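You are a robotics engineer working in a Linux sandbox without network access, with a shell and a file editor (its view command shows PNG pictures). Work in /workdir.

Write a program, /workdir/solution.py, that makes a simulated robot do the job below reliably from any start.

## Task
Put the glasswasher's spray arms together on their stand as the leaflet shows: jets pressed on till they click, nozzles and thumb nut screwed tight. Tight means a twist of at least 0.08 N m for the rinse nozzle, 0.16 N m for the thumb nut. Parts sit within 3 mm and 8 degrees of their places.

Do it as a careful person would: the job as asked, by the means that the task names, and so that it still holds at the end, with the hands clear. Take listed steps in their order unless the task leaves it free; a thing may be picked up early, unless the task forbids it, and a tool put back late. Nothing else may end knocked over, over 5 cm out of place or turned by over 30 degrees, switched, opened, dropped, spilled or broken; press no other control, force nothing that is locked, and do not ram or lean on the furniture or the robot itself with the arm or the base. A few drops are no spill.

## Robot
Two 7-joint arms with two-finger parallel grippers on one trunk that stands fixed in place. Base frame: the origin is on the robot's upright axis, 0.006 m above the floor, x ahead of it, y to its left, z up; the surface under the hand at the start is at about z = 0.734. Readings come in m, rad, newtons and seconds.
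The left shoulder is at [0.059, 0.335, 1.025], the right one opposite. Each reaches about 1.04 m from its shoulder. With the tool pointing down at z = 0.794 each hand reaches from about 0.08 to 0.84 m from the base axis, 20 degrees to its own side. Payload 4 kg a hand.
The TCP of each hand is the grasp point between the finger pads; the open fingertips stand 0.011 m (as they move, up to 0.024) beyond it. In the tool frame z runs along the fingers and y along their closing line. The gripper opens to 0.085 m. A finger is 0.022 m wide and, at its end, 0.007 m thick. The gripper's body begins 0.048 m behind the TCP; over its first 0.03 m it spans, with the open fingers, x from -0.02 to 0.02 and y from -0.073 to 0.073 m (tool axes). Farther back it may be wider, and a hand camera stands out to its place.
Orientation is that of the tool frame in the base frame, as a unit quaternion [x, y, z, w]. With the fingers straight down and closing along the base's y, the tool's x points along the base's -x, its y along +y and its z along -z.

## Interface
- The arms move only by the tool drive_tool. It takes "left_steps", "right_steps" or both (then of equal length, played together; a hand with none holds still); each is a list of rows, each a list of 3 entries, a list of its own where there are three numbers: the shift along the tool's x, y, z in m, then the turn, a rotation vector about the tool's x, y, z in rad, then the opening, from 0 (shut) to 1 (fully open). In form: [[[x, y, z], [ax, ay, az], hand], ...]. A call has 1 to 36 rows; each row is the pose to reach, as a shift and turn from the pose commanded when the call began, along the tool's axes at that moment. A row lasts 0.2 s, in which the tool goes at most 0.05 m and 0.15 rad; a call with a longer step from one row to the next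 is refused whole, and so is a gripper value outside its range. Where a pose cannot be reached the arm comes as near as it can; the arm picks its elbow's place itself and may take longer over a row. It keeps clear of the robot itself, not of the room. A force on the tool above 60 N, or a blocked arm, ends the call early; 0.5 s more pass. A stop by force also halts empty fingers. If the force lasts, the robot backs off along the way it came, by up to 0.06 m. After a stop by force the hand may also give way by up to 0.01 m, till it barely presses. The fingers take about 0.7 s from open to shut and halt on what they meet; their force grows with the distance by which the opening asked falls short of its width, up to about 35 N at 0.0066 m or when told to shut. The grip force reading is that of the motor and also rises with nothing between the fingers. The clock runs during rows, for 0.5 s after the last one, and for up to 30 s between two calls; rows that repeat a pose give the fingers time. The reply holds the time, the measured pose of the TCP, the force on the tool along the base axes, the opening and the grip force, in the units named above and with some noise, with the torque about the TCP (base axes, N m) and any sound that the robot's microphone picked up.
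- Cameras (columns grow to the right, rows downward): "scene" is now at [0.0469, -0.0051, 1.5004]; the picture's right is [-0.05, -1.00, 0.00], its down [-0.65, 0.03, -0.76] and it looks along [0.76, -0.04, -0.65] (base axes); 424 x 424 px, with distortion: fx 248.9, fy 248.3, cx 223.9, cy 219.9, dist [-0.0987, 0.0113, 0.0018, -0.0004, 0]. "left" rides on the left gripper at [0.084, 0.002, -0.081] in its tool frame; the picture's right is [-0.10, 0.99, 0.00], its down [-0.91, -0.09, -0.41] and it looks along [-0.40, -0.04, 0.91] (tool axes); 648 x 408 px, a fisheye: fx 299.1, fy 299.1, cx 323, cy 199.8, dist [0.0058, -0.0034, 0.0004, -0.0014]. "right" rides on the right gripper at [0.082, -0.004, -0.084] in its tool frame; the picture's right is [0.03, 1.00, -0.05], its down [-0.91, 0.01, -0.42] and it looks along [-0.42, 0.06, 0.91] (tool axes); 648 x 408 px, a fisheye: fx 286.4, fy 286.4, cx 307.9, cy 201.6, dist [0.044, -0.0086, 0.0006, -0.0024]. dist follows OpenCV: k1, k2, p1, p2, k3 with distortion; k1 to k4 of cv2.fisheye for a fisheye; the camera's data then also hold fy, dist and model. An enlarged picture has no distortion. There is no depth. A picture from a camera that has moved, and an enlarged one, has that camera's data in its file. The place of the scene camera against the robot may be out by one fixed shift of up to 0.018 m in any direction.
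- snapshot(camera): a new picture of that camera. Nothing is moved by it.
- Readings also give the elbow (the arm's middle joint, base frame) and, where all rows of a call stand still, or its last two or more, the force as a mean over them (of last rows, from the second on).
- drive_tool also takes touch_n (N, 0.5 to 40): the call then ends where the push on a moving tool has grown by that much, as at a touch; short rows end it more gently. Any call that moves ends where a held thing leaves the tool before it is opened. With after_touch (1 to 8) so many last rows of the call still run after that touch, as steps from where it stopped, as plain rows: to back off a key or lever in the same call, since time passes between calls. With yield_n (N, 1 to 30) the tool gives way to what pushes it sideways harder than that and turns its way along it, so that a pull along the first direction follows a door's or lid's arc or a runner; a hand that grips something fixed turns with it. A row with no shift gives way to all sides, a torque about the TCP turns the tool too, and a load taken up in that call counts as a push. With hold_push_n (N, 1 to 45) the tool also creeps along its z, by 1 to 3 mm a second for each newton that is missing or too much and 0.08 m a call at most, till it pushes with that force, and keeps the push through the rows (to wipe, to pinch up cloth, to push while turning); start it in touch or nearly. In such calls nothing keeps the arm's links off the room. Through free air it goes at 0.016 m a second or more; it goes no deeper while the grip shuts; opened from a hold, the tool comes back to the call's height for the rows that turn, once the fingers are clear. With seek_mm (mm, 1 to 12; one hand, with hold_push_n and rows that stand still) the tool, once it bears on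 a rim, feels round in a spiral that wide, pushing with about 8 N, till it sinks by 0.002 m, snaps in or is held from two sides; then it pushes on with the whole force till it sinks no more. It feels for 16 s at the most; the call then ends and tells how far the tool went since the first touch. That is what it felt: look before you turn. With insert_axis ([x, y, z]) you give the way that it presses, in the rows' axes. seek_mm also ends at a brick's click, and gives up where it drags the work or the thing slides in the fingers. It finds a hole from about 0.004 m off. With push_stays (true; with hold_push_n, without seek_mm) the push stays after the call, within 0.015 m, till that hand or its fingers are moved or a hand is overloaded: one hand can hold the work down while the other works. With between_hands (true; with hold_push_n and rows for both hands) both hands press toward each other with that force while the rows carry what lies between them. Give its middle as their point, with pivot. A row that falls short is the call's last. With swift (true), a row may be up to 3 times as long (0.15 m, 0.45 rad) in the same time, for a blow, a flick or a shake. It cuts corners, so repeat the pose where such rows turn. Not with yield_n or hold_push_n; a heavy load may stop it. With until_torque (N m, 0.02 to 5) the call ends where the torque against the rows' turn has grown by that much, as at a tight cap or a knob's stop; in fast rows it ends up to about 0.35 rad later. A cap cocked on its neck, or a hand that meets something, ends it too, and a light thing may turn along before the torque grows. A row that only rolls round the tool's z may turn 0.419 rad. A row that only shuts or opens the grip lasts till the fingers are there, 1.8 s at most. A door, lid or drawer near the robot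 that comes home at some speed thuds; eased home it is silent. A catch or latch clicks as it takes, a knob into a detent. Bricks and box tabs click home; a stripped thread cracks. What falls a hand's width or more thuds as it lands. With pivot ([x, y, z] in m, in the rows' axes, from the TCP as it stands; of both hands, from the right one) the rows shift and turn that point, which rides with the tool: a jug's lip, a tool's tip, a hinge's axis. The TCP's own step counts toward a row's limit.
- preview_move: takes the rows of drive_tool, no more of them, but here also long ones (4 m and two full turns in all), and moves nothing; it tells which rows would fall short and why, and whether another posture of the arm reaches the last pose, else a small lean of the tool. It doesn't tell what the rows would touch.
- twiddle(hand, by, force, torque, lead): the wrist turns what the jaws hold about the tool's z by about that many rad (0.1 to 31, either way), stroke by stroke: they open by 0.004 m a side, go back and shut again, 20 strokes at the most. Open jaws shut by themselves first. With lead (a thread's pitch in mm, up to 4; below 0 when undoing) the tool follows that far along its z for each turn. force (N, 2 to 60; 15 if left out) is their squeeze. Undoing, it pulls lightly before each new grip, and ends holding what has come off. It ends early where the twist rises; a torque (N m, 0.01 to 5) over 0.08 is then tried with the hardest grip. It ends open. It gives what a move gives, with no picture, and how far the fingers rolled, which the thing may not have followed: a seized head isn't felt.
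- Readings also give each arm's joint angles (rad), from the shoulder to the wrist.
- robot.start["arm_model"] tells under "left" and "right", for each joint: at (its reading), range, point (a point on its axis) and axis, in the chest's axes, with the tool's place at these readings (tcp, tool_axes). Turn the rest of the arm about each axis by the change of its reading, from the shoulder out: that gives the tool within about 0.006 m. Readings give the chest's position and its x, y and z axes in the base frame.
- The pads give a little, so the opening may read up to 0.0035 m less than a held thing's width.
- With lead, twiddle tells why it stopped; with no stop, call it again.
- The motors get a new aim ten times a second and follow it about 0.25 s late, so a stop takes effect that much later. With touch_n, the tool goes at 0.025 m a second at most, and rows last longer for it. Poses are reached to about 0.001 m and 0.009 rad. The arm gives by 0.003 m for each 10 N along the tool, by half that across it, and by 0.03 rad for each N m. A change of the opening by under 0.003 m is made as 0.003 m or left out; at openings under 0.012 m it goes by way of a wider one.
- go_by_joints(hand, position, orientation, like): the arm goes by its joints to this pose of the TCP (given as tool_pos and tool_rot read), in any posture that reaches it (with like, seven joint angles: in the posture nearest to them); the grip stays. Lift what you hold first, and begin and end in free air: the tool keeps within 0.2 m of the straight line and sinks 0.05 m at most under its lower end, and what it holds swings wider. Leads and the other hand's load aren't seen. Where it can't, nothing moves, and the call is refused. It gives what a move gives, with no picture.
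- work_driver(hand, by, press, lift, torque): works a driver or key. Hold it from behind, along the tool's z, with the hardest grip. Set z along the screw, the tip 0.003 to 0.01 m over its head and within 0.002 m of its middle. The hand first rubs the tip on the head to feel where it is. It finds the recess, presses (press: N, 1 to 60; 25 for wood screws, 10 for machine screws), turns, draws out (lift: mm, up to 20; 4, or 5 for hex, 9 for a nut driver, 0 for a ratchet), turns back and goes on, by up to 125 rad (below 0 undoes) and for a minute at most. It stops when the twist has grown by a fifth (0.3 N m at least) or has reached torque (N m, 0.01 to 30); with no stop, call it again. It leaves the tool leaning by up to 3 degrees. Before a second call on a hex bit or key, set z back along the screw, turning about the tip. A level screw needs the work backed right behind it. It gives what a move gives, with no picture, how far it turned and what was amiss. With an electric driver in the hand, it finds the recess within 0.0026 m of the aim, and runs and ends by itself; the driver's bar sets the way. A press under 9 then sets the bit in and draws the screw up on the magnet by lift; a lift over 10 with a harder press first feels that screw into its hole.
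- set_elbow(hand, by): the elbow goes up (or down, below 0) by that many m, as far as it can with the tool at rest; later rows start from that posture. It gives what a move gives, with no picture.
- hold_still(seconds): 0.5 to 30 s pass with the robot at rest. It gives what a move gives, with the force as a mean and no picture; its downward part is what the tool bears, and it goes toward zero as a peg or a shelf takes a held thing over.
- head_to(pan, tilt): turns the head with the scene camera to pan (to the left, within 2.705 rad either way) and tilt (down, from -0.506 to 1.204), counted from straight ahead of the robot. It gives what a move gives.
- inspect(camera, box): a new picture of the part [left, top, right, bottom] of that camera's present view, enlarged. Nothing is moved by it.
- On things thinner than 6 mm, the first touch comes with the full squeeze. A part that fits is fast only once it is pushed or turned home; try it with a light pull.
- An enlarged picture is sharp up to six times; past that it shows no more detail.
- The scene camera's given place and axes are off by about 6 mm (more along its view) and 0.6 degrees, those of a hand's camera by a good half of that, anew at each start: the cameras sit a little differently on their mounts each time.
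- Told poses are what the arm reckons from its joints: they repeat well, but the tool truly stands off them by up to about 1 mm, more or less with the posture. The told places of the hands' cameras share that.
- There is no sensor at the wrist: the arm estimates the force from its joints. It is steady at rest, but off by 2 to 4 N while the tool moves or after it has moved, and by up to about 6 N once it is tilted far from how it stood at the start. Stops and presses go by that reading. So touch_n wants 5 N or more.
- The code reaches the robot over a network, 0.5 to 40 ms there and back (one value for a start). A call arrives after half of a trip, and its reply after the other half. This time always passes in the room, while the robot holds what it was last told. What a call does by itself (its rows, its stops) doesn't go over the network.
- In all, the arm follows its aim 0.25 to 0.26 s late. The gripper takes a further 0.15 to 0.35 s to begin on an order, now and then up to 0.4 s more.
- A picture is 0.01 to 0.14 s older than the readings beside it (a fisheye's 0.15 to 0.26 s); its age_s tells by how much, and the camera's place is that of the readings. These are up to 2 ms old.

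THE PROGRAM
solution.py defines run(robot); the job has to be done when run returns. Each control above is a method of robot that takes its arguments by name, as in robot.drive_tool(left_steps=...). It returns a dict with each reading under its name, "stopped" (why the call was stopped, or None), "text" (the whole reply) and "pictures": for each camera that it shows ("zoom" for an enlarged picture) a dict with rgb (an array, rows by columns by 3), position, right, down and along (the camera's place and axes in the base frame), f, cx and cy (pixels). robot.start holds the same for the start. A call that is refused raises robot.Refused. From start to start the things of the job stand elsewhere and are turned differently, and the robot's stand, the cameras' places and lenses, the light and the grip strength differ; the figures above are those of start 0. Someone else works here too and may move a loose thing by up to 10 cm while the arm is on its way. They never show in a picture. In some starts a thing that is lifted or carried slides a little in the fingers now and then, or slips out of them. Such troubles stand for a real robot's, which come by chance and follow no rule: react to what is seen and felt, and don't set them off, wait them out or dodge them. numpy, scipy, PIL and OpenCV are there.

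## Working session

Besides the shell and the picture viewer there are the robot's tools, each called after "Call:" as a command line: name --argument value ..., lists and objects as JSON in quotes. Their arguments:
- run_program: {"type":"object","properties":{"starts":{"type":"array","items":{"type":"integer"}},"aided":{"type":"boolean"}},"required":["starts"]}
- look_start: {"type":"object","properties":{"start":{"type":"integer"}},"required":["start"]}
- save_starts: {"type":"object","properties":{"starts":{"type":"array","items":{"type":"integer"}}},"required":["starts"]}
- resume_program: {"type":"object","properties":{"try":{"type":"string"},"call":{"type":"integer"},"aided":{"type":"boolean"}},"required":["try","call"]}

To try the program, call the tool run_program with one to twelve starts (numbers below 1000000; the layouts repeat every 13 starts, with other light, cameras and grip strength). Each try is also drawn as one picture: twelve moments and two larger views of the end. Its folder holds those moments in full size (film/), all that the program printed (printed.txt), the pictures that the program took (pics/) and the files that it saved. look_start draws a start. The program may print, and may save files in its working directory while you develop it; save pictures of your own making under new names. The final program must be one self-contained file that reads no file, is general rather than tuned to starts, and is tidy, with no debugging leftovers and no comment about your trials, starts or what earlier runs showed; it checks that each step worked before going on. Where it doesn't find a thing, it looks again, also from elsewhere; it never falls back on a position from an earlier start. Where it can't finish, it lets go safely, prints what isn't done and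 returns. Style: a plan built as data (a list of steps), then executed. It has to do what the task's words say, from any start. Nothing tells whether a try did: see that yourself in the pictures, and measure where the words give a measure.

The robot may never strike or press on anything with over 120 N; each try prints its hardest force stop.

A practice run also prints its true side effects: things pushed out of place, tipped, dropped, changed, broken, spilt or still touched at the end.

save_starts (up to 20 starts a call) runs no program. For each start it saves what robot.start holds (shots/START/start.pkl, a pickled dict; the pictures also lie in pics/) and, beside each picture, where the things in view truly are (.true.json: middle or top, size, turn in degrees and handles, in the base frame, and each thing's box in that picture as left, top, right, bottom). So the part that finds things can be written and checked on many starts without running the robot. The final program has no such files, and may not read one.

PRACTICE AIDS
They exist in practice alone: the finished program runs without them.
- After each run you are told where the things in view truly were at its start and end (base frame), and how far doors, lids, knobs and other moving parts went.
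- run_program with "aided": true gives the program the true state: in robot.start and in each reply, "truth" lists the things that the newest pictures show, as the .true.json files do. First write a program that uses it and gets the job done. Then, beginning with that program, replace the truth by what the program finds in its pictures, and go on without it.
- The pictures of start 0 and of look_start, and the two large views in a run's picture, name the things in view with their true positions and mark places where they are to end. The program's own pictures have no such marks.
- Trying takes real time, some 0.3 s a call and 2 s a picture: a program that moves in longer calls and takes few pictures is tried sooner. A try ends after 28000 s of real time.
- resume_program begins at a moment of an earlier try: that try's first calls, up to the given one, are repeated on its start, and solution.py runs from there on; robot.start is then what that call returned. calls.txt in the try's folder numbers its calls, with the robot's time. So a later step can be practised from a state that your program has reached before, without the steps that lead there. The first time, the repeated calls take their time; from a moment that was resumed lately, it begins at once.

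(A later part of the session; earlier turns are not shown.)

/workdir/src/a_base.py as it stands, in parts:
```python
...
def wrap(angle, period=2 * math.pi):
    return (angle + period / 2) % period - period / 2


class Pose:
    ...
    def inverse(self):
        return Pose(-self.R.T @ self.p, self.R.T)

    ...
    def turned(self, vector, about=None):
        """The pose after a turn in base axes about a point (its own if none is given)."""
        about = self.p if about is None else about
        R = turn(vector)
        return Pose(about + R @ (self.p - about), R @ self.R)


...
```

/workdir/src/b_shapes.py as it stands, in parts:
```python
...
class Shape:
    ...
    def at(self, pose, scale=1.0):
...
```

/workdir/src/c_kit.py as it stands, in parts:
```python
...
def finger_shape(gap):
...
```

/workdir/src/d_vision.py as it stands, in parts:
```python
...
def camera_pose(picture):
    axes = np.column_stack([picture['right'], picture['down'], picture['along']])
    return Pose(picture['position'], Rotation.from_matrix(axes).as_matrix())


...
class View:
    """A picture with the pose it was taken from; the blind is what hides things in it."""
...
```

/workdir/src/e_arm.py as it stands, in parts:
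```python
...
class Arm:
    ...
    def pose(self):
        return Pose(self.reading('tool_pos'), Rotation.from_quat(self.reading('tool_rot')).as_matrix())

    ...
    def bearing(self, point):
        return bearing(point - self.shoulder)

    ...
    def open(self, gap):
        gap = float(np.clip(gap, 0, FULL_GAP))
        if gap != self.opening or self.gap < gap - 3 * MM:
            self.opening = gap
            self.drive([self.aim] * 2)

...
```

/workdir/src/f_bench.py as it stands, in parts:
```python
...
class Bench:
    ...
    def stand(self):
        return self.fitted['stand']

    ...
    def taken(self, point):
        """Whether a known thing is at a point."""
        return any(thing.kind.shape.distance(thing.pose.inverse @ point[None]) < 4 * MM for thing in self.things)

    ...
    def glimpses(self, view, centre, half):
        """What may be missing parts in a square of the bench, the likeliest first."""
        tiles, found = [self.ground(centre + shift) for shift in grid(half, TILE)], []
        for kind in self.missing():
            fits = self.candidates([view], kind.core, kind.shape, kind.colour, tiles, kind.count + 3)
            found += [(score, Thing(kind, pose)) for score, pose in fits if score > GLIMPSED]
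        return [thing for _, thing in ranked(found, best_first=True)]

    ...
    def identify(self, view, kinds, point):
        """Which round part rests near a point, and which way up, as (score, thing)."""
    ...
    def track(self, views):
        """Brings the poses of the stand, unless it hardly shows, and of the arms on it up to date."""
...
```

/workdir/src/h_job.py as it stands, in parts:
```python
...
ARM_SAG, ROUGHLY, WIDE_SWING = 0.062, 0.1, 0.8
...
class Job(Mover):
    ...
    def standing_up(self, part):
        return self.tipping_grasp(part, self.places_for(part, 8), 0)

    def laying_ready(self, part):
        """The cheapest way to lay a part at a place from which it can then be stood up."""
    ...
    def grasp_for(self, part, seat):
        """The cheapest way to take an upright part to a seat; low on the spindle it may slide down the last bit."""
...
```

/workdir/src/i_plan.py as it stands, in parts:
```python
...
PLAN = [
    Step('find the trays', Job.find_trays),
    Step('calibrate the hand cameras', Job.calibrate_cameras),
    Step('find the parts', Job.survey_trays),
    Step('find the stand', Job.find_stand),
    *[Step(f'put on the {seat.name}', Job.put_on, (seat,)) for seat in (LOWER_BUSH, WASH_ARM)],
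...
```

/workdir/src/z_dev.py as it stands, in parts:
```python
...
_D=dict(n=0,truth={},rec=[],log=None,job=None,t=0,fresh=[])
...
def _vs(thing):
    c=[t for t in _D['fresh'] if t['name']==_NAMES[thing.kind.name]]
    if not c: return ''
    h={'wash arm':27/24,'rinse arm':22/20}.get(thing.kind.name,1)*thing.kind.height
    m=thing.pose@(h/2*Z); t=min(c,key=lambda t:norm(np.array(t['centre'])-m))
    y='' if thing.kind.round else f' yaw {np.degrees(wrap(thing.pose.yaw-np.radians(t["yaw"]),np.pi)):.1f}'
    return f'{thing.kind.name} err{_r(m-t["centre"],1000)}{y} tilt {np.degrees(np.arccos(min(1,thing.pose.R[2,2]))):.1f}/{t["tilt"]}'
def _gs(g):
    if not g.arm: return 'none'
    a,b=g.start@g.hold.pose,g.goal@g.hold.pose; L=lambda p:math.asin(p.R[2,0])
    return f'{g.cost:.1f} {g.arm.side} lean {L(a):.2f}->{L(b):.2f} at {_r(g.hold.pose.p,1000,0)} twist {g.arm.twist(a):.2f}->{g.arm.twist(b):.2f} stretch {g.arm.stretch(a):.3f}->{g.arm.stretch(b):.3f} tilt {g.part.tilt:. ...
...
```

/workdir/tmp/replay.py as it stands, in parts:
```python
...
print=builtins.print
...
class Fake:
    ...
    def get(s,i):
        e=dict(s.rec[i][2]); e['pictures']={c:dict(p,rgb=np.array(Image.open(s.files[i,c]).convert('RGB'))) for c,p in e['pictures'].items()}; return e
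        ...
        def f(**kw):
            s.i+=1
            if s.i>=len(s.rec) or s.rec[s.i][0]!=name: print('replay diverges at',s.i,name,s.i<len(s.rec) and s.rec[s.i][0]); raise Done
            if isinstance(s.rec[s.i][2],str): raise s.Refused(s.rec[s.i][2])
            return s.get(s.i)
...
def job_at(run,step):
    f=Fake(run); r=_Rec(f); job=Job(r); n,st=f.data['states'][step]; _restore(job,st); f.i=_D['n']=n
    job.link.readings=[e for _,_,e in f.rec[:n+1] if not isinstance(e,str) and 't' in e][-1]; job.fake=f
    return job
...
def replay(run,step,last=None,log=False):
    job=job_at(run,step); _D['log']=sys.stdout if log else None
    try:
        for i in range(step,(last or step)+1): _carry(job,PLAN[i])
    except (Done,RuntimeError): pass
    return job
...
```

```bash
cd /workdir && cat src/g_moves.py src/i_plan.py
```

```text
# ---------------------------------------------------------------- moving about the bench

LEANS = (0.0, 0.15, 0.3, 0.42, 0.54, 0.66, 0.8, 0.92)
TIPPING_LEANS = (-0.7, -0.5, -0.3, 0.0, 0.3, 0.5, 0.7, 0.9, 1.05)
PLAY, FARTHEST_JUT, SHOULDER_ROOM = 12 * MM, 32 * MM, 0.12 * spokes(4)
FLATTEST, LONGEST_STROKE, ALONG_THE_ARM = -0.48, 2.4, 0.95
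HOLD_DOWN, PULL = 32, 13 * MM

Grasp = namedtuple('Grasp', 'cost arm part start hold goal', defaults=(None,) * 5)


class Mover:
    """Chooses poses for the hands and takes them there, clear of what is on the bench."""

    def __init__(self, robot):
        self.link, self.bench, self.snags = Link(robot), Bench(), []
        self.arms = [Arm(self.link, side) for side in ('right', 'left')]
        self.ahead = float(robot.start['head pan, tilt'][0])
        self.mark_area([np.array([arm.pose.p, self.parking(arm).p]) for arm in self.arms])

    def mark_area(self, outlines):
        """Notes the work area: what lies between the shoulders and some outlines is taken to be open above."""
        area = convex(np.vstack(outlines + [arm.shoulder + SHOULDER_ROOM for arm in self.arms]))
        for arm in self.arms:
            arm.area = area

    def parking(self, arm):
        point = arm.shoulder + 0.28 * heading(self.ahead)
        return Pose(np.r_[point[:2], self.bench.overhead + 0.08], tool_axes(self.ahead))

    @property
    def hands(self):
        """The arms whose cameras can be trusted."""
        return [arm for arm in self.arms if arm.calibrated]

    def strain(self, arm, pose):
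        """The cost of a pose by reach, wrist twist and how far the hand juts out of the work area."""
        stretch, twist = arm.stretch(pose), abs(arm.twist(pose))
        if not 0.3 < stretch < REACH or twist > 2.0 or pose.R[2, 2] > FLATTEST:
            return math.inf
        jut, hand = arm.jut(pose), pose @ np.outer((0, -WRIST_TO_TCP), Z)
        if jut > FARTHEST_JUT + max(0.0, -inside(arm.area, pose.p)):
            return math.inf
        if any(norm((hand - self.parking(other).p)[:, :2]).min() < 0.22 for other in self.arms if other is not arm):
            return math.inf
        return (max(0.0, stretch - 0.68, 0.38 - stretch) / 0.04) ** 2 + (twist / 1.3) ** 2 + (jut / 0.03) ** 2

    def crowding(self, arm, pose, body, obstacles):
        """The cost of a pose by how near the hand comes to things, there and on the way down to it."""
        fingers, wrist = ((pose @ shape.skin[:, 0])[:, 2].min() for shape in (body, arm.wrist))
        if min(fingers, wrist - 12 * MM) < self.bench.ground(pose.p)[2] + 1.5 * MM:
            return math.inf
        points = pose.inverse @ obstacles[norm(obstacles - pose.p) < 0.28]
        if body.rise(points, pose.R[2], 1.5 * MM) > 0:
            return math.inf
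        return (max(0.0, 9 * MM - body.distance(points)) / (4 * MM)) ** 2

    def cost(self, arm, pose, body, obstacles, headroom):
        """The whole cost of a pose; it is higher where the fingers have met something before."""
        cost = max(self.strain(arm, pose), self.strain(arm, pose + headroom * Z))
        cost += sum(6 for snag in self.snags if norm(snag.p - pose.p) < 20 * MM and norm(snag.R - pose.R).max() < 0.4)
        return cost + self.crowding(arm, pose, body, obstacles) if math.isfinite(cost) else cost

    def clear_of(self, pose, body, obstacles, margin):
        """The pose, raised as far as the hand needs to be clear of the obstacles."""
        points = pose.inverse @ obstacles[norm(obstacles - pose.p) < 0.35]
        return pose + body.rise(points, pose.R[2], margin) * Z

    def carry(self, arm, goal):
        """Goes up, across and down to a pose, no higher than what lies between calls for."""
        start, body, obstacles = arm.aim, arm.body(), self.bench.obstacles(arm.held)
        line = [start] + arm.route(start, goal, 15 * MM, 0.08)
        margin = 22 * MM if len(line) > 9 else 9 * MM
        heights = np.array([self.clear_of(pose, body, obstacles, margin).p[2] for pose in line])
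        heights = np.minimum(np.maximum.accumulate(heights), np.maximum.accumulate(heights[::-1])[::-1])
        places = np.arange(len(line))
        heights = (heights - 15 * MM * (abs(places[:, None] - places) - 1).clip(min=0)).max(axis=1)
        poses = [start]
        for pose in [pose + (height - pose.p[2]) * Z for pose, height in zip(line, heights)] + [goal]:
            poses += arm.line(poses[-1], arm.within_reach(pose))
        arm.follow_tucked(poses[1:])

    def rise(self, arm):
        """Takes a hand straight up over all the work."""
        if arm.pose.p[2] < self.bench.overhead - 5 * MM:
            arm.follow_tucked(arm.upward(self.bench.overhead - arm.pose.p[2], 25 * MM))

    def travel(self, arm, goal, beside=None):
        """Takes a hand to a pose, with the other hand out of its way unless it is to work beside it."""
        for other in self.arms:
            if other not in (arm, beside):
                self.park(other)
        arm.parked = False
        far = norm((goal.p - arm.pose.p)[:2]) > 0.2 or abs(arm.twist(goal) - arm.twist(arm.pose)) > 0.6
        if far and not arm.held:
            self.rise(arm)
            arm.jump(arm.within_reach(goal + max(0.0, self.bench.overhead - goal.p[2]) * Z))
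        self.carry(arm, goal)

    def park(self, arm):
        if not arm.parked:
            self.rise(arm)
            arm.jump(self.parking(arm))
            arm.parked = True

    def nearest_arm(self, point, arms=None):
        return min(arms or self.hands,
                   key=lambda arm: norm(arm.shoulder - point) - 0.05 * arm.calibrated + 0.03 * arm.parked)

    def overlook(self, arm, point, height=0.39):
        """Takes a hand's camera high over a point of the bench."""
        point, options = self.bench.floor(point), []
        leans, asides, backs = (0.25, 0.4, 0.55, 0.7), (0, -0.3, 0.3), (0, 0.07, -0.07, 0.14, -0.14)
        for lean, aside, back in itertools.product(leans, asides, backs):
            yaw = arm.bearing(point) + aside
            axes = tool_axes(yaw, lean)
            eye = point + height * math.cos(lean - 0.25) * Z - (back + height * math.sin(lean - 0.25)) * heading(yaw)
            pose = Pose(eye - axes @ arm.camera.p, axes)
            pose += max(0.0, self.bench.overhead - pose.p[2]) * Z
            options.append((self.strain(arm, pose) + 8 * lean + 60 * abs(back), pose))
        if not cheapest(options):
            raise Trouble(f'the {arm.side} hand cannot get over {point.round(2)}')
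        self.travel(arm, cheapest(options)[1])
        arm.open(FULL_GAP)

    def viewpoint(self, arm, pose, point, earlier, slant=0.0):
        """A pose near the given one from which a point shows past the hand, and differently than before."""
        body, obstacles, assembly = arm.body(), self.bench.obstacles(arm.held), self.bench.assembly()
        marks = point + MM * Z + 9 * MM * np.vstack([spokes(8), NO_SHIFT])
        marks = marks[~assembly.hides(marks, point + Z)]
        options = []
        for shift in grid(0.06, 0.02) * (1 + 2 * slant):
            reached = arm.within_reach(pose + shift + 24 * MM * Z)
            candidate = self.clear_of(reached + -6 * MM * Z, body, obstacles, 12 * MM)
            camera = candidate @ arm.camera
            sight = unit(camera.p - point)
            behind_hand = body.hides(candidate.inverse @ marks, arm.camera @ (25 * MM * Z))
            hidden = (behind_hand | assembly.hides(marks, camera.p)).mean()
            cost = 20 * hidden + norm(candidate.p - pose.p) / 0.05 + 0.5 * self.strain(arm, candidate)
            cost += (max(0.0, math.acos(-sight @ camera.R[:, 2]) - 0.4) / 0.05) ** 2
            for view in earlier:
                cost += (max(0.0, 0.3 - norm(sight - unit(view.pose.p - point))) / 0.08) ** 2
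            if slant or not earlier:
                cost += ((norm(sight[:2]) - slant) / (0.05 if slant else 0.15)) ** 2
            options.append((cost, candidate))
        if not cheapest(options):
            raise Trouble(f'the {arm.side} hand cannot get a view of {point.round(2)}')
        return cheapest(options)[1]

    def ways_to_look(self, arm, point):
        """The easy poses of a hand, reckoned from a point, in which its camera faces that point."""
        ways = [tool_axes(arm.bearing(point) + twist, lean)
                for twist, lean in itertools.product((0, 0.5, -0.5, 1, -1, 1.4, -1.4), (0.4, 0.2, 0.55, 0, 0.8, -0.2))
                if lean * abs(math.sin(twist)) < 0.47]
        poses = [Pose(-axes @ (arm.camera @ (0.195 * Z)), axes) for axes in ways]
        return [pose for pose in poses if self.strain(arm, pose + point) < 2.5]

    def calibrate(self, arm, name, top):
        """Looks at the top of one part from many sides to learn how the hand's camera truly sits.

        The first time, this also gives the size of the kit and the height of the table.
        """
        bench = self.bench
        kind = bench.kit[name]
        guess = np.r_[np.zeros(6), top, 1.0]
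        doubt = np.r_[[3 * MM] * 3, [0.005] * 3, 0.01, 0.01, (MM, 0.003) if bench.measured else (0.015, 0.06)]
        state, sightings = guess, []

        def misses(values):
            error, found = Pose(values[:3], turn(values[3:6])), [(values - guess) / doubt]
            for camera, seen in sightings:
                miss = (camera @ error).inverse @ values[6:9] - seen * values[9]
                found.append((miss - 0.6 * unit(seen) * (miss @ unit(seen))) / (0.2 * MM))
            return np.concatenate(found)

        ways = self.ways_to_look(arm, top)
        chosen = [ways[0] @ Pose(back * arm.camera.R[:, 2]) for back in (-0.1, 0.02)]
        for _ in range(6):
            chosen.append(max(ways, key=lambda way: min(np.linalg.norm(way.R - other.R) for other in chosen)))
        for way in chosen[:2] + sorted(chosen[2:], key=lambda way: arm.twist(way + top)):
            top = state[6:9]
            pose = arm.within_reach(way + top)
            if arm.posture(pose + 50 * MM * Z) is None:
                continue
            arm.jump(pose + 50 * MM * Z)
            arm.follow_tucked(arm.line(arm.aim, pose))
            view = arm.look_at(top, kind.radius + 14 * MM)
            shape = kind.core.at(Pose(-kind.height * state[9] * Z), state[9])
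            poses = [Pose(top + share * (view.pose.p - top)) for share in np.linspace(-0.12, 0.12, 11)]
            score, found = search([view], shape, poses, grid(14 * MM, MM), MM, [5 * MM] * 3 + [0] * 3)[0]
            if score < 0.45:
                raise Trouble(f'the {name} is not where it was seen')
            sightings.append((view.pose @ arm.mount_error.inverse, view.pose.inverse @ found.p / state[9]))
            state = least_squares(misses, state, x_scale=doubt, loss='soft_l1').x
            arm.mount_error = Pose(state[:3], turn(state[3:6]))
        if len(sightings) < 3 or np.percentile(abs(misses(state)), 85) > 4:
            raise Trouble(f'the views of the {arm.side} camera do not agree')
        arm.calibrated = True
        if not bench.measured:
            bench.table += state[8] - kind.height * state[9] - bench.floor(state[6:9])[2]
            bench.size, bench.measured = bench.size * state[9], True
            bench.kit = make_kit(bench.size)

    def holds(self, kind, best_lean):
        """The ways to hold an upright part, as (cost, hold)."""
        across, size, holds = 2 * kind.radius, self.bench.size, []
        for lean in LEANS:
            grips = [(0, 0, 0, 3 * MM, across)]
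            if kind.round:
                grips += [(6 + abs(x), x * MM, 0, 3 * MM, across) for x in (-6, -3, 3, 6)]
            else:
                places, width, _ = BAR_GRIPS[kind.name]
                grips += [(25 * abs(skew), 0, skew, 3 * MM, across) for skew in (-0.1, 0.1, -0.2, 0.2)]
                grips += [(3, side * places[0] * size, 0, 3 * MM, width * size) for side in (-1, 1)]
            if kind.height > 21.5 * MM:
                grips.append((2 + 20 * lean ** 2, 0, 0, TRAY_RIM - TRAY_FLOOR + 2 * MM, across))
            awkward = ((lean - best_lean) / 0.3) ** 2
            holds += [(cost + awkward, Hold(upright(x * X, skew) @ grip_pose(width, lean, low), width))
                      for cost, x, skew, low, width in grips]
        return holds

    def tipping_holds(self, part):
        """The ways to hold a round part so as to tip it, or by its ends if it lies level, as (cost, hold)."""
        kind, rest = part.kind, part.kind.rest(part.tilt)
        grips = [(0, yaw, 2 * kind.radius) for yaw in (0, math.pi)]
        if abs(part.tilt - LYING) < 0.1:
            grips += [(2, yaw, kind.height) for yaw in (-math.pi / 2, math.pi / 2)]
        low = (rest @ (kind.height / 2 * Z))[2] - min(kind.height / 2, kind.radius) + 2 * MM
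        return [(cost + (lean / 0.7) ** 2 + (x / 4) ** 2,
                 Hold(rest.inverse @ upright(ORIGIN, yaw) @ (grip_pose(width, lean, low) + x * MM * X), width))
                for (cost, yaw, width), lean, x in itertools.product(grips, TIPPING_LEANS, (-7, -4, 0, 4, 7))]

    def choose_grasp(self, part, holds, goals, headroom):
        """The cheapest way to take a part, in one of the holds, to one of the goals, given as (cost, pose)."""
        obstacles, goals, best = self.bench.obstacles(part), ranked(goals), Grasp(math.inf)
        for (awkward, hold), arm in itertools.product(ranked(holds), self.hands):
            effort = awkward + 10 * norm(part.pose.p - arm.shoulder)
            body = arm.body(hold.width + PLAY)
            start = effort < best.cost and cheapest(
                (effort + self.cost(arm, pose @ hold.pose, body, obstacles, 50 * MM), pose)
                for pose in part.likenesses())
            for extra, goal in goals if start else []:
                if start[0] + extra >= best.cost:
                    break
                cost = start[0] + extra + self.cost(arm, goal @ hold.pose, body, obstacles, headroom)
                if cost < best.cost and all(arm.posture(pose @ hold.pose) is not None for pose in (start[1], goal)):
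                    best = Grasp(cost, arm, part, start[1], hold, goal)
        return best

    def choose_stance(self, part, hold_at, gap, turns):
        """The hand and grip for working on a fitted part that needs so many turns.

        Returns the arm, its pose reckoned from the part's top, and how far it can swing clockwise from there.
        """
        obstacles, home, options = self.bench.obstacles(part), self.bench.point(part.seat, part.seat.z), []
        for arm, lean in itertools.product(self.hands, LEANS):
            body, yaws = arm.body(gap), arm.bearing(home) + np.linspace(-1.5, 1.5, 31)
            costs = np.array([self.cost(arm, upright(home, yaw) @ hold_at(lean), body, obstacles, 35 * MM)
                              for yaw in yaws])
            if turns and part.seat.x:
                costs[abs(wrap(yaws - part.parent.pose.yaw, math.pi)) > ALONG_THE_ARM] = math.inf
            effort = 3 * lean + 0.3 * arm.parked
            for last, first in itertools.combinations(range(len(yaws)), 2):
                swing = min(yaws[first] - yaws[last], LONGEST_STROKE)
                cost = effort + costs[last:first + 1].mean() + 3 * turns / swing
                options.append((cost, arm, lean, yaws[first], swing))
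        if not cheapest(options):
            raise Trouble(f'no hand can get at the {part.kind.name}')
        _, arm, lean, yaw, swing = cheapest(options)
        return arm, upright(-part.kind.height * Z, yaw) @ hold_at(lean), swing

    def close_in(self, arm, pose, later=()):
        """Lowers the open fingers round something, with the elbow set for the poses that come later."""
        height = arm.aim.p[2] - pose.p[2]
        arm.tuck([*arm.line(arm.aim, pose), *later])
        arm.follow(arm.line(arm.aim, pose + height * Z) + [pose + (height - 4 * MM) * Z])
        if arm.feel(pose, 8, 3 * MM) and norm(arm.pose.p - pose.p) > 2 * MM:
            self.snags.append(pose)
            raise Trouble('the fingers met something on their way down')

    def pick(self, grasp):
        """Takes up a loose part."""
        _, arm, part, part.pose, hold, _ = grasp
        kind = part.kind
        self.travel(arm, part.pose @ hold.pose + (np.ptp((part.pose @ kind.core.edges[:, 0])[:, 2]) + 14 * MM) * Z)
        arm.open(max(hold.width, 2 * kind.radius) + PLAY)
        self.bench.check_loose(part, arm.look_at(part.middle, kind.radius * (1 if kind.round else 2) + 14 * MM))
        arm.open(hold.width + PLAY)
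        self.close_in(arm, part.pose @ hold.pose)
        part.came_from = part.pose
        arm.shut_on(hold.width)
        part.attach(arm)
        part.local += -(part.local @ hold.pose.p)[1] * Y
        arm.held, arm.held_width = part, hold.width
        arm.lift(20 * MM, 7 * MM)

    def choose_pair(self, part, tray, width):
        """A hand to grip a spray arm near one end and a hand to press on its tray, each with its pose."""
        obstacles, pulls, presses, options = self.bench.obstacles(), [], [], []
        for arm, lean in itertools.product(self.hands, LEANS):
            for pose, side in itertools.product(part.likenesses(), (-1, 1)):
                pose = pose @ Pose(side * (part.kind.half_length - 32 * MM) * X) @ grip_pose(width, lean, 2.5 * MM)
                pulls.append((self.cost(arm, pose, arm.body(width + PLAY), obstacles, 50 * MM) + 3 * lean, arm, pose))
        for arm, shift in itertools.product(self.arms, grid(0.04, 0.02)):
            spot, fist = self.bench.floor(tray.mean(axis=0) + shift), arm.body(0)
            for lean, twist in itertools.product(LEANS, (0, -0.4, 0.4)):
                pose = upright(spot, arm.bearing(spot) + twist) @ push_pose(lean, 4 * MM)
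                presses.append((self.cost(arm, pose, fist, obstacles, 50 * MM) + 3 * lean, arm, pose))
        for pull, press in itertools.product(ranked(pulls)[:8], presses):
            cost = pull[0] + press[0] + 100 * norm(pull[2].p - press[2].p)
            if pull[1] is not press[1] and math.isfinite(cost):
                one, other = pull[1].footprint(pull[2], width + PLAY), press[1].footprint(press[2], 0)
                room = -max(inside(convex(one), other).max(), inside(convex(other), one).max())
                options.append((cost + (0.05 / room if room > 15 * MM else math.inf), pull[1:], press[1:]))
        if not cheapest(options):
            raise Trouble(f'the {part.kind.name} is jammed in its tray, with no room for both hands')
        return cheapest(options)[1:]

    def pull_free(self, part):
        """Draws one end of a jammed spray arm up while the other hand holds the tray down, and lays it on the rim."""
        bench, width = self.bench, BAR_GRIPS[part.kind.name][1] * self.bench.size
        tray = bench.jammed_in(part)
        (arm, grip), (helper, rest) = self.choose_pair(part, tray, width)
        hold = part.pose.inverse @ grip
        self.travel(arm, grip + 45 * MM * Z)
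        arm.open(FULL_GAP)
        bench.check_loose(part, arm.look(part.points))
        arm.open(width + PLAY)
        grip, outward = part.pose @ hold, np.sign(hold.p[0]) * part.pose.R[:, 0]
        self.close_in(arm, grip)
        helper.open(0)
        self.travel(helper, rest + 25 * MM * Z, arm)
        if not helper.feel(rest + -16 * MM * Z):
            raise Trouble('the floor of the tray is not to be felt')
        helper.hold_down(HOLD_DOWN)
        arm.shut_on(width)
        arm.draw_out(PULL)
        raised = arm.pose.p[2] - grip.p[2]
        arm.glide(arm.aim + 12 * MM * outward, 3 * MM)
        arm.feel(arm.aim + -raised * Z, 5)
        arm.open(width + PLAY)
        arm.lift(45 * MM)
        helper.ease_off(-Z)
        self.park(helper)
        slope = (TRAY_RIM - TRAY_FLOOR) / (2 * part.kind.half_length)
        heel = part.pose.p - part.kind.half_length * outward
        part.pose = part.pose.turned(slope * np.cross(outward, Z), heel) + 12 * MM * outward
        bench.loose = [other for other in bench.loose if other is part or inside(tray, other.middle) < 0]

    def let_go(self, arm, parent=None, pose=None):
        part, arm.held = arm.held, None
        arm.relax()
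        part.attach(parent, pose)
        arm.open(arm.held_width + PLAY)

    def set_down(self, arm, pose):
        """Puts the held part down on the bench at about a pose."""
        part = arm.held
        tool = pose @ part.local.inverse
        self.travel(arm, tool + 25 * MM * Z)
        arm.feel(tool + -2 * MM * Z, 6)
        self.let_go(arm)
        arm.lift(45 * MM, 10 * MM)

    def shove(self, thing, grips, width, shift, angle):
        """Grips a thing of the assembly, slides it by a shift and swings it by an angle round the spindle.

        grips: frames on the thing, on the line between the fingers at the height of their lowest corner.
        """
        bench = self.bench

        def moved(pose, share):
            return pose.turned(share * angle * Z, bench.stand.pose.p) + share * shift

        moving = [other for other in bench.things if other.rides_on(bench.stand if norm(shift) else thing)]
        everything, resting = bench.obstacles(), bench.obstacles(*moving)
        options = []
        for arm in self.hands:
            body = arm.body(width + PLAY)
            for grip, lean in itertools.product(grips, LEANS):
                hold = grip @ grip_pose(width, lean, 0)
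                pose = thing.pose @ hold
                cost = self.cost(arm, pose, body, everything, 60 * MM) + (lean / 0.5) ** 2 + 0.5 * arm.parked
                for share in (0.33, 0.67, 1):
                    cost += self.cost(arm, moved(pose, share), body, resting, 60 * MM) / 3 if math.isfinite(cost) else 0
                options.append((cost, arm, hold, grip))
        if not cheapest(options):
            raise Trouble(f'no hand can get hold of the {thing.kind.name}')
        _, arm, hold, grip = cheapest(options)
        arm.open(width + PLAY)
        over = self.clear_of(thing.pose @ hold + 45 * MM * Z, arm.body(0), everything, 15 * MM)
        self.travel(arm, arm.within_reach(over))
        expected = thing.pose @ grip.p
        bench.track([arm.look(bench.assembly().skin[:, 0])])
        if norm(thing.pose @ grip.p - expected) > 8 * MM:
            raise Trouble(f'the {thing.kind.name} has moved')
        level = upright(thing.pose @ grip.p, (thing.pose @ grip).yaw) @ grip.inverse @ hold
        count = 4 + int(norm(shift) / (4 * MM) + abs(angle) / 0.05)
        path = [moved(level, (i + 1) / count) for i in range(count)]
        self.close_in(arm, level, path)
        arm.shut_on(width)
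        arm.drive(path)
        arm.relax()
        carried = bench.stand if norm(shift) else thing
        carried.pose = moved(carried.pose, 1)
        arm.open(width + PLAY)
        arm.lift(over.p[2] - level.p[2], 10 * MM)
        return arm


# ---------------------------------------------------------------- the plan

Seat = namedtuple('Seat', 'name kind on x z tip engaged yaw thread pitch torque', defaults=(0.0,) * 4)
Step = namedtuple('Step', 'words action arguments', defaults=((),))

LOWER_BUSH = Seat('lower bush', 'bush', 'stand', 0, 20, SPINDLE_TIP, 40)
WASH_ARM = Seat('wash arm', 'wash arm', 'stand', 0, 34, SPINDLE_TIP, 40)
JETS = [Seat(f'jet {i + 1}', 'jet', 'wash arm', x, PEG_FOOT, PEG_TIP, 3.5) for i, x in enumerate(PEGS)]
SLEEVE = Seat('sleeve', 'sleeve', 'stand', 0, 58, SPINDLE_TIP, 40)
RINSE_ARM = Seat('rinse arm', 'rinse arm', 'stand', 0, 88, SPINDLE_TIP, 25, math.pi / 2)
NOZZLES = [Seat(f'nozzle {i + 1}', 'nozzle', 'rinse arm', x, STUD_FOOT, STUD_TIP, -2, thread=3, pitch=1.0, torque=0.08)
           for i, x in enumerate(STUDS)]
UPPER_BUSH = Seat('upper bush', 'bush', 'stand', 0, 108, SPINDLE_TIP, 20)
NUT = Seat('thumb nut', 'nut', 'stand', 0, 124, SPINDLE_TIP, -2, thread=8, pitch=1.25, torque=0.16)

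PLAN = [
    Step('find the trays', Job.find_trays),
    Step('calibrate the hand cameras', Job.calibrate_cameras),
    Step('find the parts', Job.survey_trays),
    Step('find the stand', Job.find_stand),
    *[Step(f'put on the {seat.name}', Job.put_on, (seat,)) for seat in (LOWER_BUSH, WASH_ARM)],
    *[Step(f'click on {seat.name}', Job.click_on, (seat,)) for seat in JETS],
    *[Step(f'put on the {seat.name}', Job.put_on, (seat,)) for seat in (SLEEVE, RINSE_ARM)],
    *[Step(f'put on {seat.name}', Job.put_on, (seat,)) for seat in NOZZLES],
    *[Step(f'screw {seat.name} tight', Job.screw_tight, (seat,)) for seat in NOZZLES],
    *[Step(f'put on the {seat.name}', Job.put_on, (seat,)) for seat in (UPPER_BUSH, NUT)],
    Step('screw the thumb nut tight', Job.screw_tight, (NUT,)),
    Step('set the arms as the leaflet shows', Job.true_up),
]
WITHDRAW = Step('take the hands clear', Job.withdraw)
ATTEMPTS = 7


def carry_out(job, step):
    """Does one step, with a fresh start after each trouble; tells whether it got done."""
    for attempt in range(ATTEMPTS):
        try:
            if attempt and step is not WITHDRAW:
                job.recover()
            step.action(job, *step.arguments)
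            return True
        except Trouble as trouble:
            print(f'{step.words}: {trouble}')
    return False


def run(robot):
    job = Job(robot)
    left = list(itertools.dropwhile(lambda step: carry_out(job, step), PLAN))
    left += [] if carry_out(job, WITHDRAW) else [WITHDRAW]
    print('Not done: ' + '; '.join(step.words for step in left) if left else 'The spray arms are assembled.')
```

```bash
cd /workdir && cat src/f_bench.py; cat tmp/s4.py tmp/replay.py
```

```text
# ---------------------------------------------------------------- what is known of the bench

TABLE_GUESS, TRAY_FLOOR, TRAY_RIM = 0.74, 4 * MM, 15 * MM
TILE, FINE = 42 * MM, 1.5 * MM
NO_SHIFT = np.zeros((1, 3))
GLIMPSED, ARM_SEEN, SEEN, STAND_SEEN, KNOWN, PLAIN = 0.18, 0.22, 0.3, 0.33, 0.42, 0.6

Hint = namedtuple('Hint', 'score part eye')


def tray_outlines(views, height, centre, half):
    """Corners of the green patches of a tray's size on a level plane, the most tray-like first."""
    step = 3 * MM
    points = np.r_[centre[:2], height] + grid(half, step)
    side = math.isqrt(len(points))
    green = np.zeros((side, side), np.float32)
    for view in views:
        green = np.maximum(green, sample(view.colour('green'), view.pixels(points).reshape(side, side, 2)))
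    mask = cv2.morphologyEx(np.uint8(green > 0.5), cv2.MORPH_OPEN, np.ones((3, 3)))
    mask = cv2.morphologyEx(mask, cv2.MORPH_CLOSE, np.ones((15, 15)))
    outlines = []
    for contour in cv2.findContours(mask, cv2.RETR_EXTERNAL, cv2.CHAIN_APPROX_NONE)[0]:
        if 0.02 < cv2.contourArea(contour) * step ** 2 < 0.2:
            corners = cv2.boxPoints(cv2.minAreaRect(contour))[:, ::-1] * step + points[0, :2]
            outlines.append(np.c_[corners, [height] * 4])
    return sorted(outlines, key=lambda outline: norm(outline.mean(axis=0)[:2] - centre[:2]))


class Bench:
    """The table, the trays, the stand and the parts, as far as they have been seen."""

    def __init__(self):
        self.table, self.size, self.measured = TABLE_GUESS, MM, False
        self.kit = make_kit(self.size)
        self.trays, self.loose, self.fitted = [], [], {}
        self.hints, self.mirages = [], []

    @property
    def stand(self):
        return self.fitted['stand']

    @property
    def things(self):
        return self.loose + list(self.fitted.values())

    @property
    def overhead(self):
        """A height of the TCP at which the hand passes over all the work."""
        return self.table + 0.22

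    def in_tray(self, point):
        return any(inside(tray, point) > 0 for tray in self.trays)

    def floor(self, point):
        """The point of the table or of a tray under a point."""
        return np.r_[point[:2], self.table + TRAY_FLOOR * self.in_tray(point)]

    def ground(self, point):
        """Like floor, but on the stand's plate where the point is over that."""
        on_plate = self.fitted and (abs(self.stand.pose.inverse @ point) < PLATE * self.size + 4 * MM)[:2].all()
        return self.floor(point) + (PLATE[2] * self.size if on_plate else 0) * Z

    def taken(self, point):
        """Whether a known thing is at a point."""
        return any(thing.kind.shape.distance(thing.pose.inverse @ point[None]) < 4 * MM for thing in self.things)

    def jammed_in(self, part):
        """The tray whose rims a spray arm touches with both its ends, or None."""
        ends = part.pose @ np.outer((-1, 1), part.kind.half_length * X)
        return next((tray for tray in self.trays if abs(inside(tray, ends) - MM).max() < 6 * MM), None)

    def free_spots(self, part):
        """A few places in the trays, well apart, with room to set a part down, as (room, point)."""
        obstacles, spots = self.obstacles(part), []
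        points = [self.floor(point) for tray in self.trays for point in tray.mean(axis=0) + grid(0.16, 0.02)
                  if inside(tray, point) > 0]
        rooms = [norm((obstacles - point)[:, :2]).min() for point in points]
        for room, point in ranked(zip(rooms, points), best_first=True):
            if room > 35 * MM and all(norm(point - other) > 0.07 for _, other in spots):
                spots.append((room, point))
        return spots

    def obstacles(self, *left_out):
        """Points on everything that a hand could meet."""
        points = [thing.points for thing in self.things if thing not in left_out]
        for tray in self.trays:
            inner = tray + 5 * MM * unit(tray.mean(axis=0) - tray)
            for a, b in zip(inner, np.roll(inner, 1, axis=0)):
                points.append(np.linspace(a, b, 45) * [1, 1, 0] + (self.table + TRAY_RIM) * Z)
        return np.vstack(points + [np.empty((0, 3))])

    def assembly(self, *left_out):
        """The stand with what is on it, in the base frame."""
        things = [thing for thing in self.fitted.values() if thing not in left_out]
        return sum((thing.kind.shape.at(thing.pose) for thing in things), Shape())

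    def point(self, seat, height):
        """A point on the axis of a seat."""
        return self.fitted[seat.on].pose @ (np.array([seat.x, 0, height]) * self.size)

    def missing(self):
        names = [thing.kind.name for thing in self.things]
        return [kind for kind in self.kit.values() if kind.colour and names.count(kind.name) < kind.count]

    def candidates(self, views, core, shape, colour, tiles, keep):
        """Fits of an upright thing anywhere on some tiles of the bench, given by their middles, best first."""
        poses = [Pose(tile) for tile in tiles]
        slack = [2 * MM, 2 * MM, 0.5 * MM if self.measured else 6 * MM, 0, 0]
        found = search(views, core, poses, grid(TILE / 2, FINE), FINE, slack + [0], colour, keep, 10 * MM)
        if shape is not core:
            yaws = np.arange(0, math.pi, 0.025)
            found = [search(views, shape, [upright(pose.p, yaw) for yaw in yaws], NO_SHIFT, 2 * FINE,
                            slack + [0.03], colour, 2)[0] for _, pose in found]
        return ranked(found, best_first=True)

    def glimpses(self, view, centre, half):
        """What may be missing parts in a square of the bench, the likeliest first."""
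        tiles, found = [self.ground(centre + shift) for shift in grid(half, TILE)], []
        for kind in self.missing():
            fits = self.candidates([view], kind.core, kind.shape, kind.colour, tiles, kind.count + 3)
            found += [(score, Thing(kind, pose)) for score, pose in fits if score > GLIMPSED]
        return [thing for _, thing in ranked(found, best_first=True)]

    def resting(self, view, kind, point, tilt):
        """The best fit of a round part that rests near a point, tipped by an angle, as (score, thing)."""
        rest, turnable = kind.rest(tilt), 0 < tilt < HEAD_DOWN
        shape, shifts = kind.shape.at(rest), grid(12 * MM, MM)
        slack = [2 * MM, 2 * MM, 0.5 * MM, 0, 0, 0.15 * turnable]
        poses = [upright(self.ground(point), yaw) for yaw in (np.arange(0, 2 * math.pi, 0.35) if turnable else [0])]
        score, pose = best_of(search([view], shape, [pose], shifts, MM, slack, kind.colour, 1)[0] for pose in poses)
        return score * ramp(view.share_shown(shape, pose), 0.3, 0.8), Thing(kind, pose @ rest)

    def identify(self, view, kinds, point):
        """Which round part rests near a point, and which way up, as (score, thing)."""
        view = view.behind(self.assembly())
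        ways = [(kind, tilt) for kind in kinds for tilt in (0, *kind.tilts)]
        fits = [self.resting(view, kind, point, tilt) for kind, tilt in ways if tilt in (0, HEAD_DOWN)]
        if best_of(fits)[0] < PLAIN:
            fits += [self.resting(view, kind, point, tilt) for kind, tilt in ways if tilt not in (0, HEAD_DOWN)]
        return best_of((score * (0.9 if abs(thing.tilt - PROPPED) < 0.1 else 1), thing) for score, thing in fits)

    def make_out_arm(self, view, part):
        """A spray arm that was glimpsed, which may be propped on something, as (score, thing)."""
        kind, level = part.kind, part.pose
        poses = [level @ Pose(R=turn(pitch * Y)) + lift * MM * unit(view.pose.p - level.p)
                 for lift in (0, 7, 14, 24) for pitch in (-0.14, -0.07, 0, 0.07, 0.14)]
        slack = [3 * MM, 3 * MM, 5 * MM, 0.005, 0.05, 0.03]
        score, pose = search([view], kind.shape, poses, grid(6 * MM, FINE), FINE, slack, kind.colour, 5)[0]
        level_score = match([view], kind.shape, level, kind.colour)
        if score < level_score + 0.08 or pose.p[2] < level.p[2] + 2 * MM:
            score, pose = level_score, level
        return score * ramp(view.share_shown(kind.shape, pose), 0.4, 0.8), Thing(kind, pose)

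    def note(self, score, part, eye):
        """Takes in a find: at once if the part plainly stands upright, and else as a hint."""
        likely, plain = (KNOWN, PLAIN) if part.kind.round else (SEEN, KNOWN)
        if score > plain and part.tilt < 0.2 and not self.taken(part.middle):
            self.loose.append(part)
        elif score > likely:
            self.hints.append(Hint(score, part, eye))

    def weigh_hints(self):
        """Takes the best hints for the parts still missing. A weak one off the trays has to show from two places."""
        for score, part, eye in ranked(self.hints, best_first=True):
            again = any(norm(other.part.middle - part.middle) < 7 * MM and norm(other.eye - eye) > 40 * MM
                        for other in self.hints)
            refuted = sum(norm(mirage - part.middle) < 10 * MM for mirage in self.mirages)
            credible = sum((self.in_tray(part.middle), again, score > PLAIN)) > refuted
            if credible and part.kind in self.missing() and not self.taken(part.middle):
                self.loose.append(part)

    def check_loose(self, part, view):
        """Makes sure from close by that a loose part lies where it was seen."""
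        kind, attitude = part.kind, Pose(R=part.pose.R)
        slack = [2 * MM, 2 * MM, 0.4 * MM, 0, 0, 0.1 * math.sin(part.tilt) if kind.round else 0.03]
        score, pose = search([view.behind(self.assembly())], kind.shape.at(attitude), [Pose(part.pose.p)],
                             grid(6 * MM, MM), MM, slack, kind.colour, 2)[0]
        if score < SEEN:
            self.loose.remove(part)
            self.mirages.append(part.middle)
            raise Trouble(f'the {kind.name} is not where it was seen')
        part.pose = pose @ attitude

    def check_held(self, part, view):
        """Finds how a part lies in the fingers."""
        kind, pose = part.kind, part.pose
        shifts = grid(6 * MM, MM)[:, [0, 2, 1]] @ pose.R.T
        poses = [pose.turned(pitch * pose.R[:, 1], part.middle) for pitch in (0, -0.12, 0.12)]
        yaw = 0 if kind.round else 0.05
        kept = fit([view], kind.shape, pose, [MM, 0.5 * MM, 0.3 * MM, 0.003, 0.01, yaw])
        kept_score = match([view], kind.shape, kept)
        score, slid = search([view], kind.shape, poses, shifts, MM, [3 * MM, 0.5 * MM, 3 * MM, 0.01, 0.1, yaw])[0]
        if max(score, kept_score) < SEEN:
            raise Trouble(f'the {kind.name} cannot be made out in the fingers')
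        part.pose = slid if score > kept_score + 0.04 else kept

    def stack(self):
        """The round things on the spindle, in the stand's frame."""
        return sum((thing.kind.core.at(Pose(thing.local.p)) for thing in self.fitted.values()
                    if thing.parent and thing.parent is self.stand), Shape())

    def find_stand(self, views, centre, half):
        """Looks for the stand in a square of the bench; tells whether it is there."""
        kind, stack = self.kit['stand'], self.stack()
        tiles = [self.floor(centre + shift) for shift in grid(half, TILE)]
        score, pose = self.candidates(views, kind.core + stack, kind.shape + stack, None, tiles, 5)[0]
        if score > STAND_SEEN:
            stand = self.fitted.setdefault('stand', Thing(kind, pose))
            stand.pose = upright(pose.p, stand.pose.yaw + wrap(pose.yaw - stand.pose.yaw, math.pi))
        return score > STAND_SEEN

    def track(self, views):
        """Brings the poses of the stand, unless it hardly shows, and of the arms on it up to date."""
        stand = self.stand
        shape = stand.kind.shape + self.stack()
        on_axis = [thing for thing in self.fitted.values() if thing.parent is stand and thing.kind.round]
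        past_arms = [view.behind(self.assembly(stand, *on_axis)) for view in views]
        if max(view.share_shown(shape, stand.pose) for view in past_arms) > 0.15:
            poses = [upright(self.floor(stand.pose.p), stand.pose.yaw + yaw) for yaw in np.linspace(-0.2, 0.2, 11)]
            slack = [3 * MM, 3 * MM, 0.2 * MM, 0, 0, 0.03]
            score, pose = search(past_arms, shape, poses, grid(8 * MM, 2 * MM), 2 * MM, slack, keep=2)[0]
            if score > SEEN:
                stand.pose = pose
            elif not self.find_stand(views, stand.pose.p, 0.13):
                raise Trouble('the stand is not where it was seen')
        self.track_arms(views)

    def track_arms(self, views):
        for arm in self.fitted.values():
            if arm.parent is self.stand and not arm.kind.round:
                self.track_arm(arm, views)

    def track_arm(self, arm, views):
        riders = [thing for thing in self.fitted.values() if thing.parent is arm]
        shape = sum((thing.kind.shape.at(thing.local) for thing in riders), arm.kind.shape)
        shape.skin = arm.kind.shape.skin
        views = [view.behind(self.assembly(arm, *riders)) for view in views]
        foot, middle = self.stand.pose @ (arm.seat.z * self.size * Z), arm.kind.height / 2 * Z
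        for swing in (0.15, math.pi / 2):
            poses = [upright(foot + middle, arm.pose.yaw + yaw) @ Pose(R=turn(tilt * Y)) @ Pose(-middle)
                     for yaw in np.arange(-swing, swing, 0.025) for tilt in (-0.06, 0, 0.06)]
            slack = [0.5 * MM, 0.5 * MM, 0.5 * MM, 0.02, 0.04, 0.03]
            score, pose = search(views, shape, poses, NO_SHIFT, 2 * FINE, slack, arm.kind.colour, 3)[0]
            if score > ARM_SEEN:
                arm.pose = pose
                return
        raise Trouble(f'the {arm.kind.name} cannot be made out on the stand')

    def sight(self, thing, point, views):
        """The place of a point of a fitted thing, from the edges next to it."""
        views = [view.behind(self.assembly(thing)) for view in views]
        local = thing.pose.inverse @ point
        return fit(views, thing.kind.shape.near(local, 28 * MM), thing.pose, [MM, MM, MM, 0, 0, 0], (0.7, 0.3)) @ local

    def heights_on(self, seat, views):
        """How far over its seat a part is seen on the seat's axis: a list, empty if it is not there."""
        kind, parent = self.kit[seat.kind], self.fitted[seat.on]
        riders = [thing for thing in self.fitted.values() if thing.rides_on(self.fitted.get(seat.name))]
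        views = [view.behind(self.assembly(*riders)) for view in views]
        home = Pose(self.point(seat, seat.z), parent.pose.R)
        poses = [home @ Pose(height * Z) for height in np.arange(0, (seat.tip - seat.z + 1) * self.size, 2 * MM)]
        slack = [0.4 * MM, 0.4 * MM, 2 * MM, 0.02, 0.02, 0]
        score, pose = search(views, kind.core, poses, grid(MM, MM), MM, slack, kind.colour, 3)[0]
        return [(home.inverse @ pose.p)[2]] if score > SEEN else []


exec(open('/workdir/tmp/replay.py').read())
import re
for s,step,name in((41,5,'wash arm'),(29,5,'wash arm'),(37,5,'wash arm'),(39,5,'wash arm'),(27,6,'jet'),(47,12,'nozzle'),(32,13,'nozzle')):
    job=job_at(f'043_start{s}',step); f=job.fake; b=job.bench; t=open(f.d+'/log.txt').read(); kind=b.kit[name]
    n=int(re.findall(r'#(\d+) inspect[^\n]*\n +search track ',t)[-1]); e=f.get(n); _D['fresh']=e['truth']; p=e['pictures']['zoom']
    arm=next(a for a in job.arms if a.side==f.rec[n][1]['camera']); job.link.readings=f.rec[n-1][2]
    v=View(p,camera_pose(p)@arm.mount_error,finger_shape(arm.gap).at(arm.pose)); b.missing=lambda:[kind]; b.loose=[x for x in b.loose if x.kind is not kind]; out=[]
    for g in b.glimpses(v,b.stand.pose.p,.19):
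        if b.taken(g.middle): out.append('taken '+_vs(g)); continue
        sc,pt=b.identify(v,[kind],g.middle) if kind.round else b.make_out_arm(v,g)
        if sc>.25:
            b.loose.append(pt); out.append(f'{sc:.2f} {_vs(pt)} -> '+_gs(job.grasp_for(pt,PLAN[step].arguments[0]) if pt.tilt<.3 else job.standing_up(pt))[:45]); b.loose.remove(pt)
    print(s,out)
"""exec after setting RUN; gives replay(hooks) which reruns the current src on recorded replies"""
exec(open('/workdir/tmp/dev.py').read())
exec(compile(open('/workdir/src/z_dev.py').read(),'z_dev','exec'))
import builtins,io,os
print=builtins.print
from PIL import Image
class Done(BaseException): pass
class Fake:
    class Refused(Exception): pass
    def __init__(s,run,skip=0):
        s.d=f'/workdir/runs/{run}' if os.path.isdir(f'/workdir/runs/{run}') else sorted(glob.glob(f'/workdir/runs/{run}*'))[-1]; s.data=pickle.load(open(s.d+'/rec.pkl','rb')); s.rec=s.data['rec']
        files=sorted(glob.glob(s.d+'/pics/*.png'),key=lambda f:int(os.path.basename(f).split('_')[0])); s.files={}
        n0=len(s.rec[0][2]['pictures']); 
        for f in files[:n0]: s.files[0,f.split('_')[-1][:-4]]=f
        it=iter(files[n0:])
        for i,(n,kw,e) in enumerate(s.rec):
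            if i and not isinstance(e,str):
                for c in e['pictures']: s.files[i,c]=next(it,None)
        s.start=s.get(0); s.i=0
    def get(s,i):
        e=dict(s.rec[i][2]); e['pictures']={c:dict(p,rgb=np.array(Image.open(s.files[i,c]).convert('RGB'))) for c,p in e['pictures'].items()}; return e
    def __getattr__(s,name):
        def f(**kw):
            s.i+=1
            if s.i>=len(s.rec) or s.rec[s.i][0]!=name: print('replay diverges at',s.i,name,s.i<len(s.rec) and s.rec[s.i][0]); raise Done
            if isinstance(s.rec[s.i][2],str): raise s.Refused(s.rec[s.i][2])
            return s.get(s.i)
        return f
def job_at(run,step):
    f=Fake(run); r=_Rec(f); job=Job(r); n,st=f.data['states'][step]; _restore(job,st); f.i=_D['n']=n
    job.link.readings=[e for _,_,e in f.rec[:n+1] if not isinstance(e,str) and 't' in e][-1]; job.fake=f
    return job
CALLS=[]
_s2=search
def search(views,shape,*a,**k):
    r=_s2(views,shape,*a,**k); CALLS.append(dict(n=_D['n'],who=sys._getframe(1).f_code.co_name,views=views,shape=shape,a=a,k=k,r=r)); return r
def replay(run,step,last=None,log=False):
    job=job_at(run,step); _D['log']=sys.stdout if log else None
    try:
        for i in range(step,(last or step)+1): _carry(job,PLAN[i])
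    except (Done,RuntimeError): pass
    return job
def show(calls,cols=3,size=500,k=1,up=2):
    mont([draw(v,[(c['shape'],p) for _,p in c['r'][:k]],up=up) for c in calls for v in c['views']],cols,size,'/workdir/tmp/a.png')
```

```bash
cd /workdir && cat > tmp/s5.py <<'EOF'
exec(open('/workdir/tmp/replay.py').read())
import re
for s,step,name in((47,12,'nozzle'),(32,13,'nozzle')):
    job=job_at(f'043_start{s}',step); f=job.fake; b=job.bench; t=open(f.d+'/log.txt').read(); kind=b.kit[name]
    n=int(re.findall(r'#(\d+) inspect[^\n]*\n +search track ',t)[-1]); e=f.get(n); _D['fresh']=e['truth']; p=e['pictures']['zoom']
    arm=next(a for a in job.arms if a.side==f.rec[n][1]['camera']); job.link.readings=f.rec[n-1][2]
    v=View(p,camera_pose(p)@arm.mount_error,finger_shape(arm.gap).at(arm.pose)); b.missing=lambda:[kind]; b.loose=[x for x in b.loose if x.kind is not kind]; out=[]
    b.track([v])
    for g in b.glimpses(v,b.stand.pose.p,.19):
        if b.taken(g.middle): continue
        sc,pt=b.identify(v,[kind],g.middle)
        if sc>.4:
            b.loose.append(pt)
            def tr(): return [_gs(x)[:50] for x in ([job.grasp_for(pt,PLAN[step].arguments[0])] if pt.tilt<.3 else [])+[job.standing_up(pt),job.laying_ready(pt)]]
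            print(s,f'{sc:.2f}',_vs(pt),'in stand frame',(b.stand.pose.inverse@pt.middle*1000).round(),'stand',b.stand.pose.p.round(3),round(b.stand.pose.yaw,2)); print('  before',tr())
            across=bearing(pt.middle-b.stand.pose.p)+math.pi/2
            for a in b.fitted.values():
                if a.seat and not a.kind.round:
                    yaw=b.stand.pose.yaw+a.seat.yaw; aim=yaw+np.clip(wrap(across-yaw,math.pi),-WIDE_SWING,WIDE_SWING); d=wrap(aim-a.pose.yaw,math.pi)
                    a.pose=a.pose.turned(d*Z,b.stand.pose.p); print('  swing',a.kind.name,round(d,2))
            print('  after',tr())
            b.loose.remove(pt)
EOF
time python3 tmp/s5.py
```

```text
47 0.61 nozzle err[1.1 0.2 -2.7] tilt 0.0/0 in stand frame [ 26. -54.  22.] stand [ 0.632 -0.458  0.749] 1.02
  before ['none', '15.4 right lean -0.30->-0.30 at [-9 0 28] twist 0.', 'none']
  swing wash arm 0.49
  swing rinse arm -0.82
  after ['10.7 right lean 0.00->0.00 at [0 0 27] twist 0.73-', '10.7 right lean 0.00->0.00 at [0 0 26] twist 0.73-', 'none']
47 0.53 nozzle err[-98.4 -53.1 -2.7] tilt 180.0/0 in stand frame [-71.   3.  22.] stand [ 0.632 -0.458  0.749] 1.02
  before ['none', '29.9 right lean 0.90->-0.30 at [-17 -0 -5] twist 0']
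  swing wash arm 0.35
  swing rinse arm 0.76
  after ['none', '28.3 right lean 0.90->-0.30 at [-13 -0 -5] twist 0']
47 0.42 nozzle err[-137.4 -113.8 -14.6] tilt 146.1/0 in stand frame [-143.    5.   10.] stand [ 0.632 -0.458  0.749] 1.02
  before ['none', '25.5 right lean -0.30->0.48 at [-17 0 0] twist -1.']
  swing wash arm -0.0
  swing rinse arm 0.01
  after ['none', '25.5 right lean -0.30->0.48 at [-17 0 0] twist -1.']
47 0.41 nozzle err[20.0 127.5 -14.5] tilt 146.1/0 in stand frame [145.  -3.  10.] stand [ 0.632 -0.458  0.749] 1.02
  before ['none', 'none']
  swing wash arm 0.0
  swing rinse arm 0.01
  after ['none', 'none']
32 0.50 nozzle err[0.2 -0.7 -1.9] tilt 146.1/145 in stand frame [-100.  -37.   10.] stand [ 0.722 -0.097  0.743] 1.35
  before ['none', 'none']
  swing wash arm -0.76
  swing rinse arm 0.41
  after ['none', 'none']
32 0.40 nozzle err[-54.4 168.4 -102.3] tilt 146.1/4 in stand frame [148.  -6.  10.] stand [ 0.722 -0.097  0.743] 1.35
  before ['none', 'none']
  swing wash arm -1.54
  swing rinse arm -0.39
  after ['none', 'none']
real	1m20.615s
user	1m20.527s
sys	0m0.176s
```

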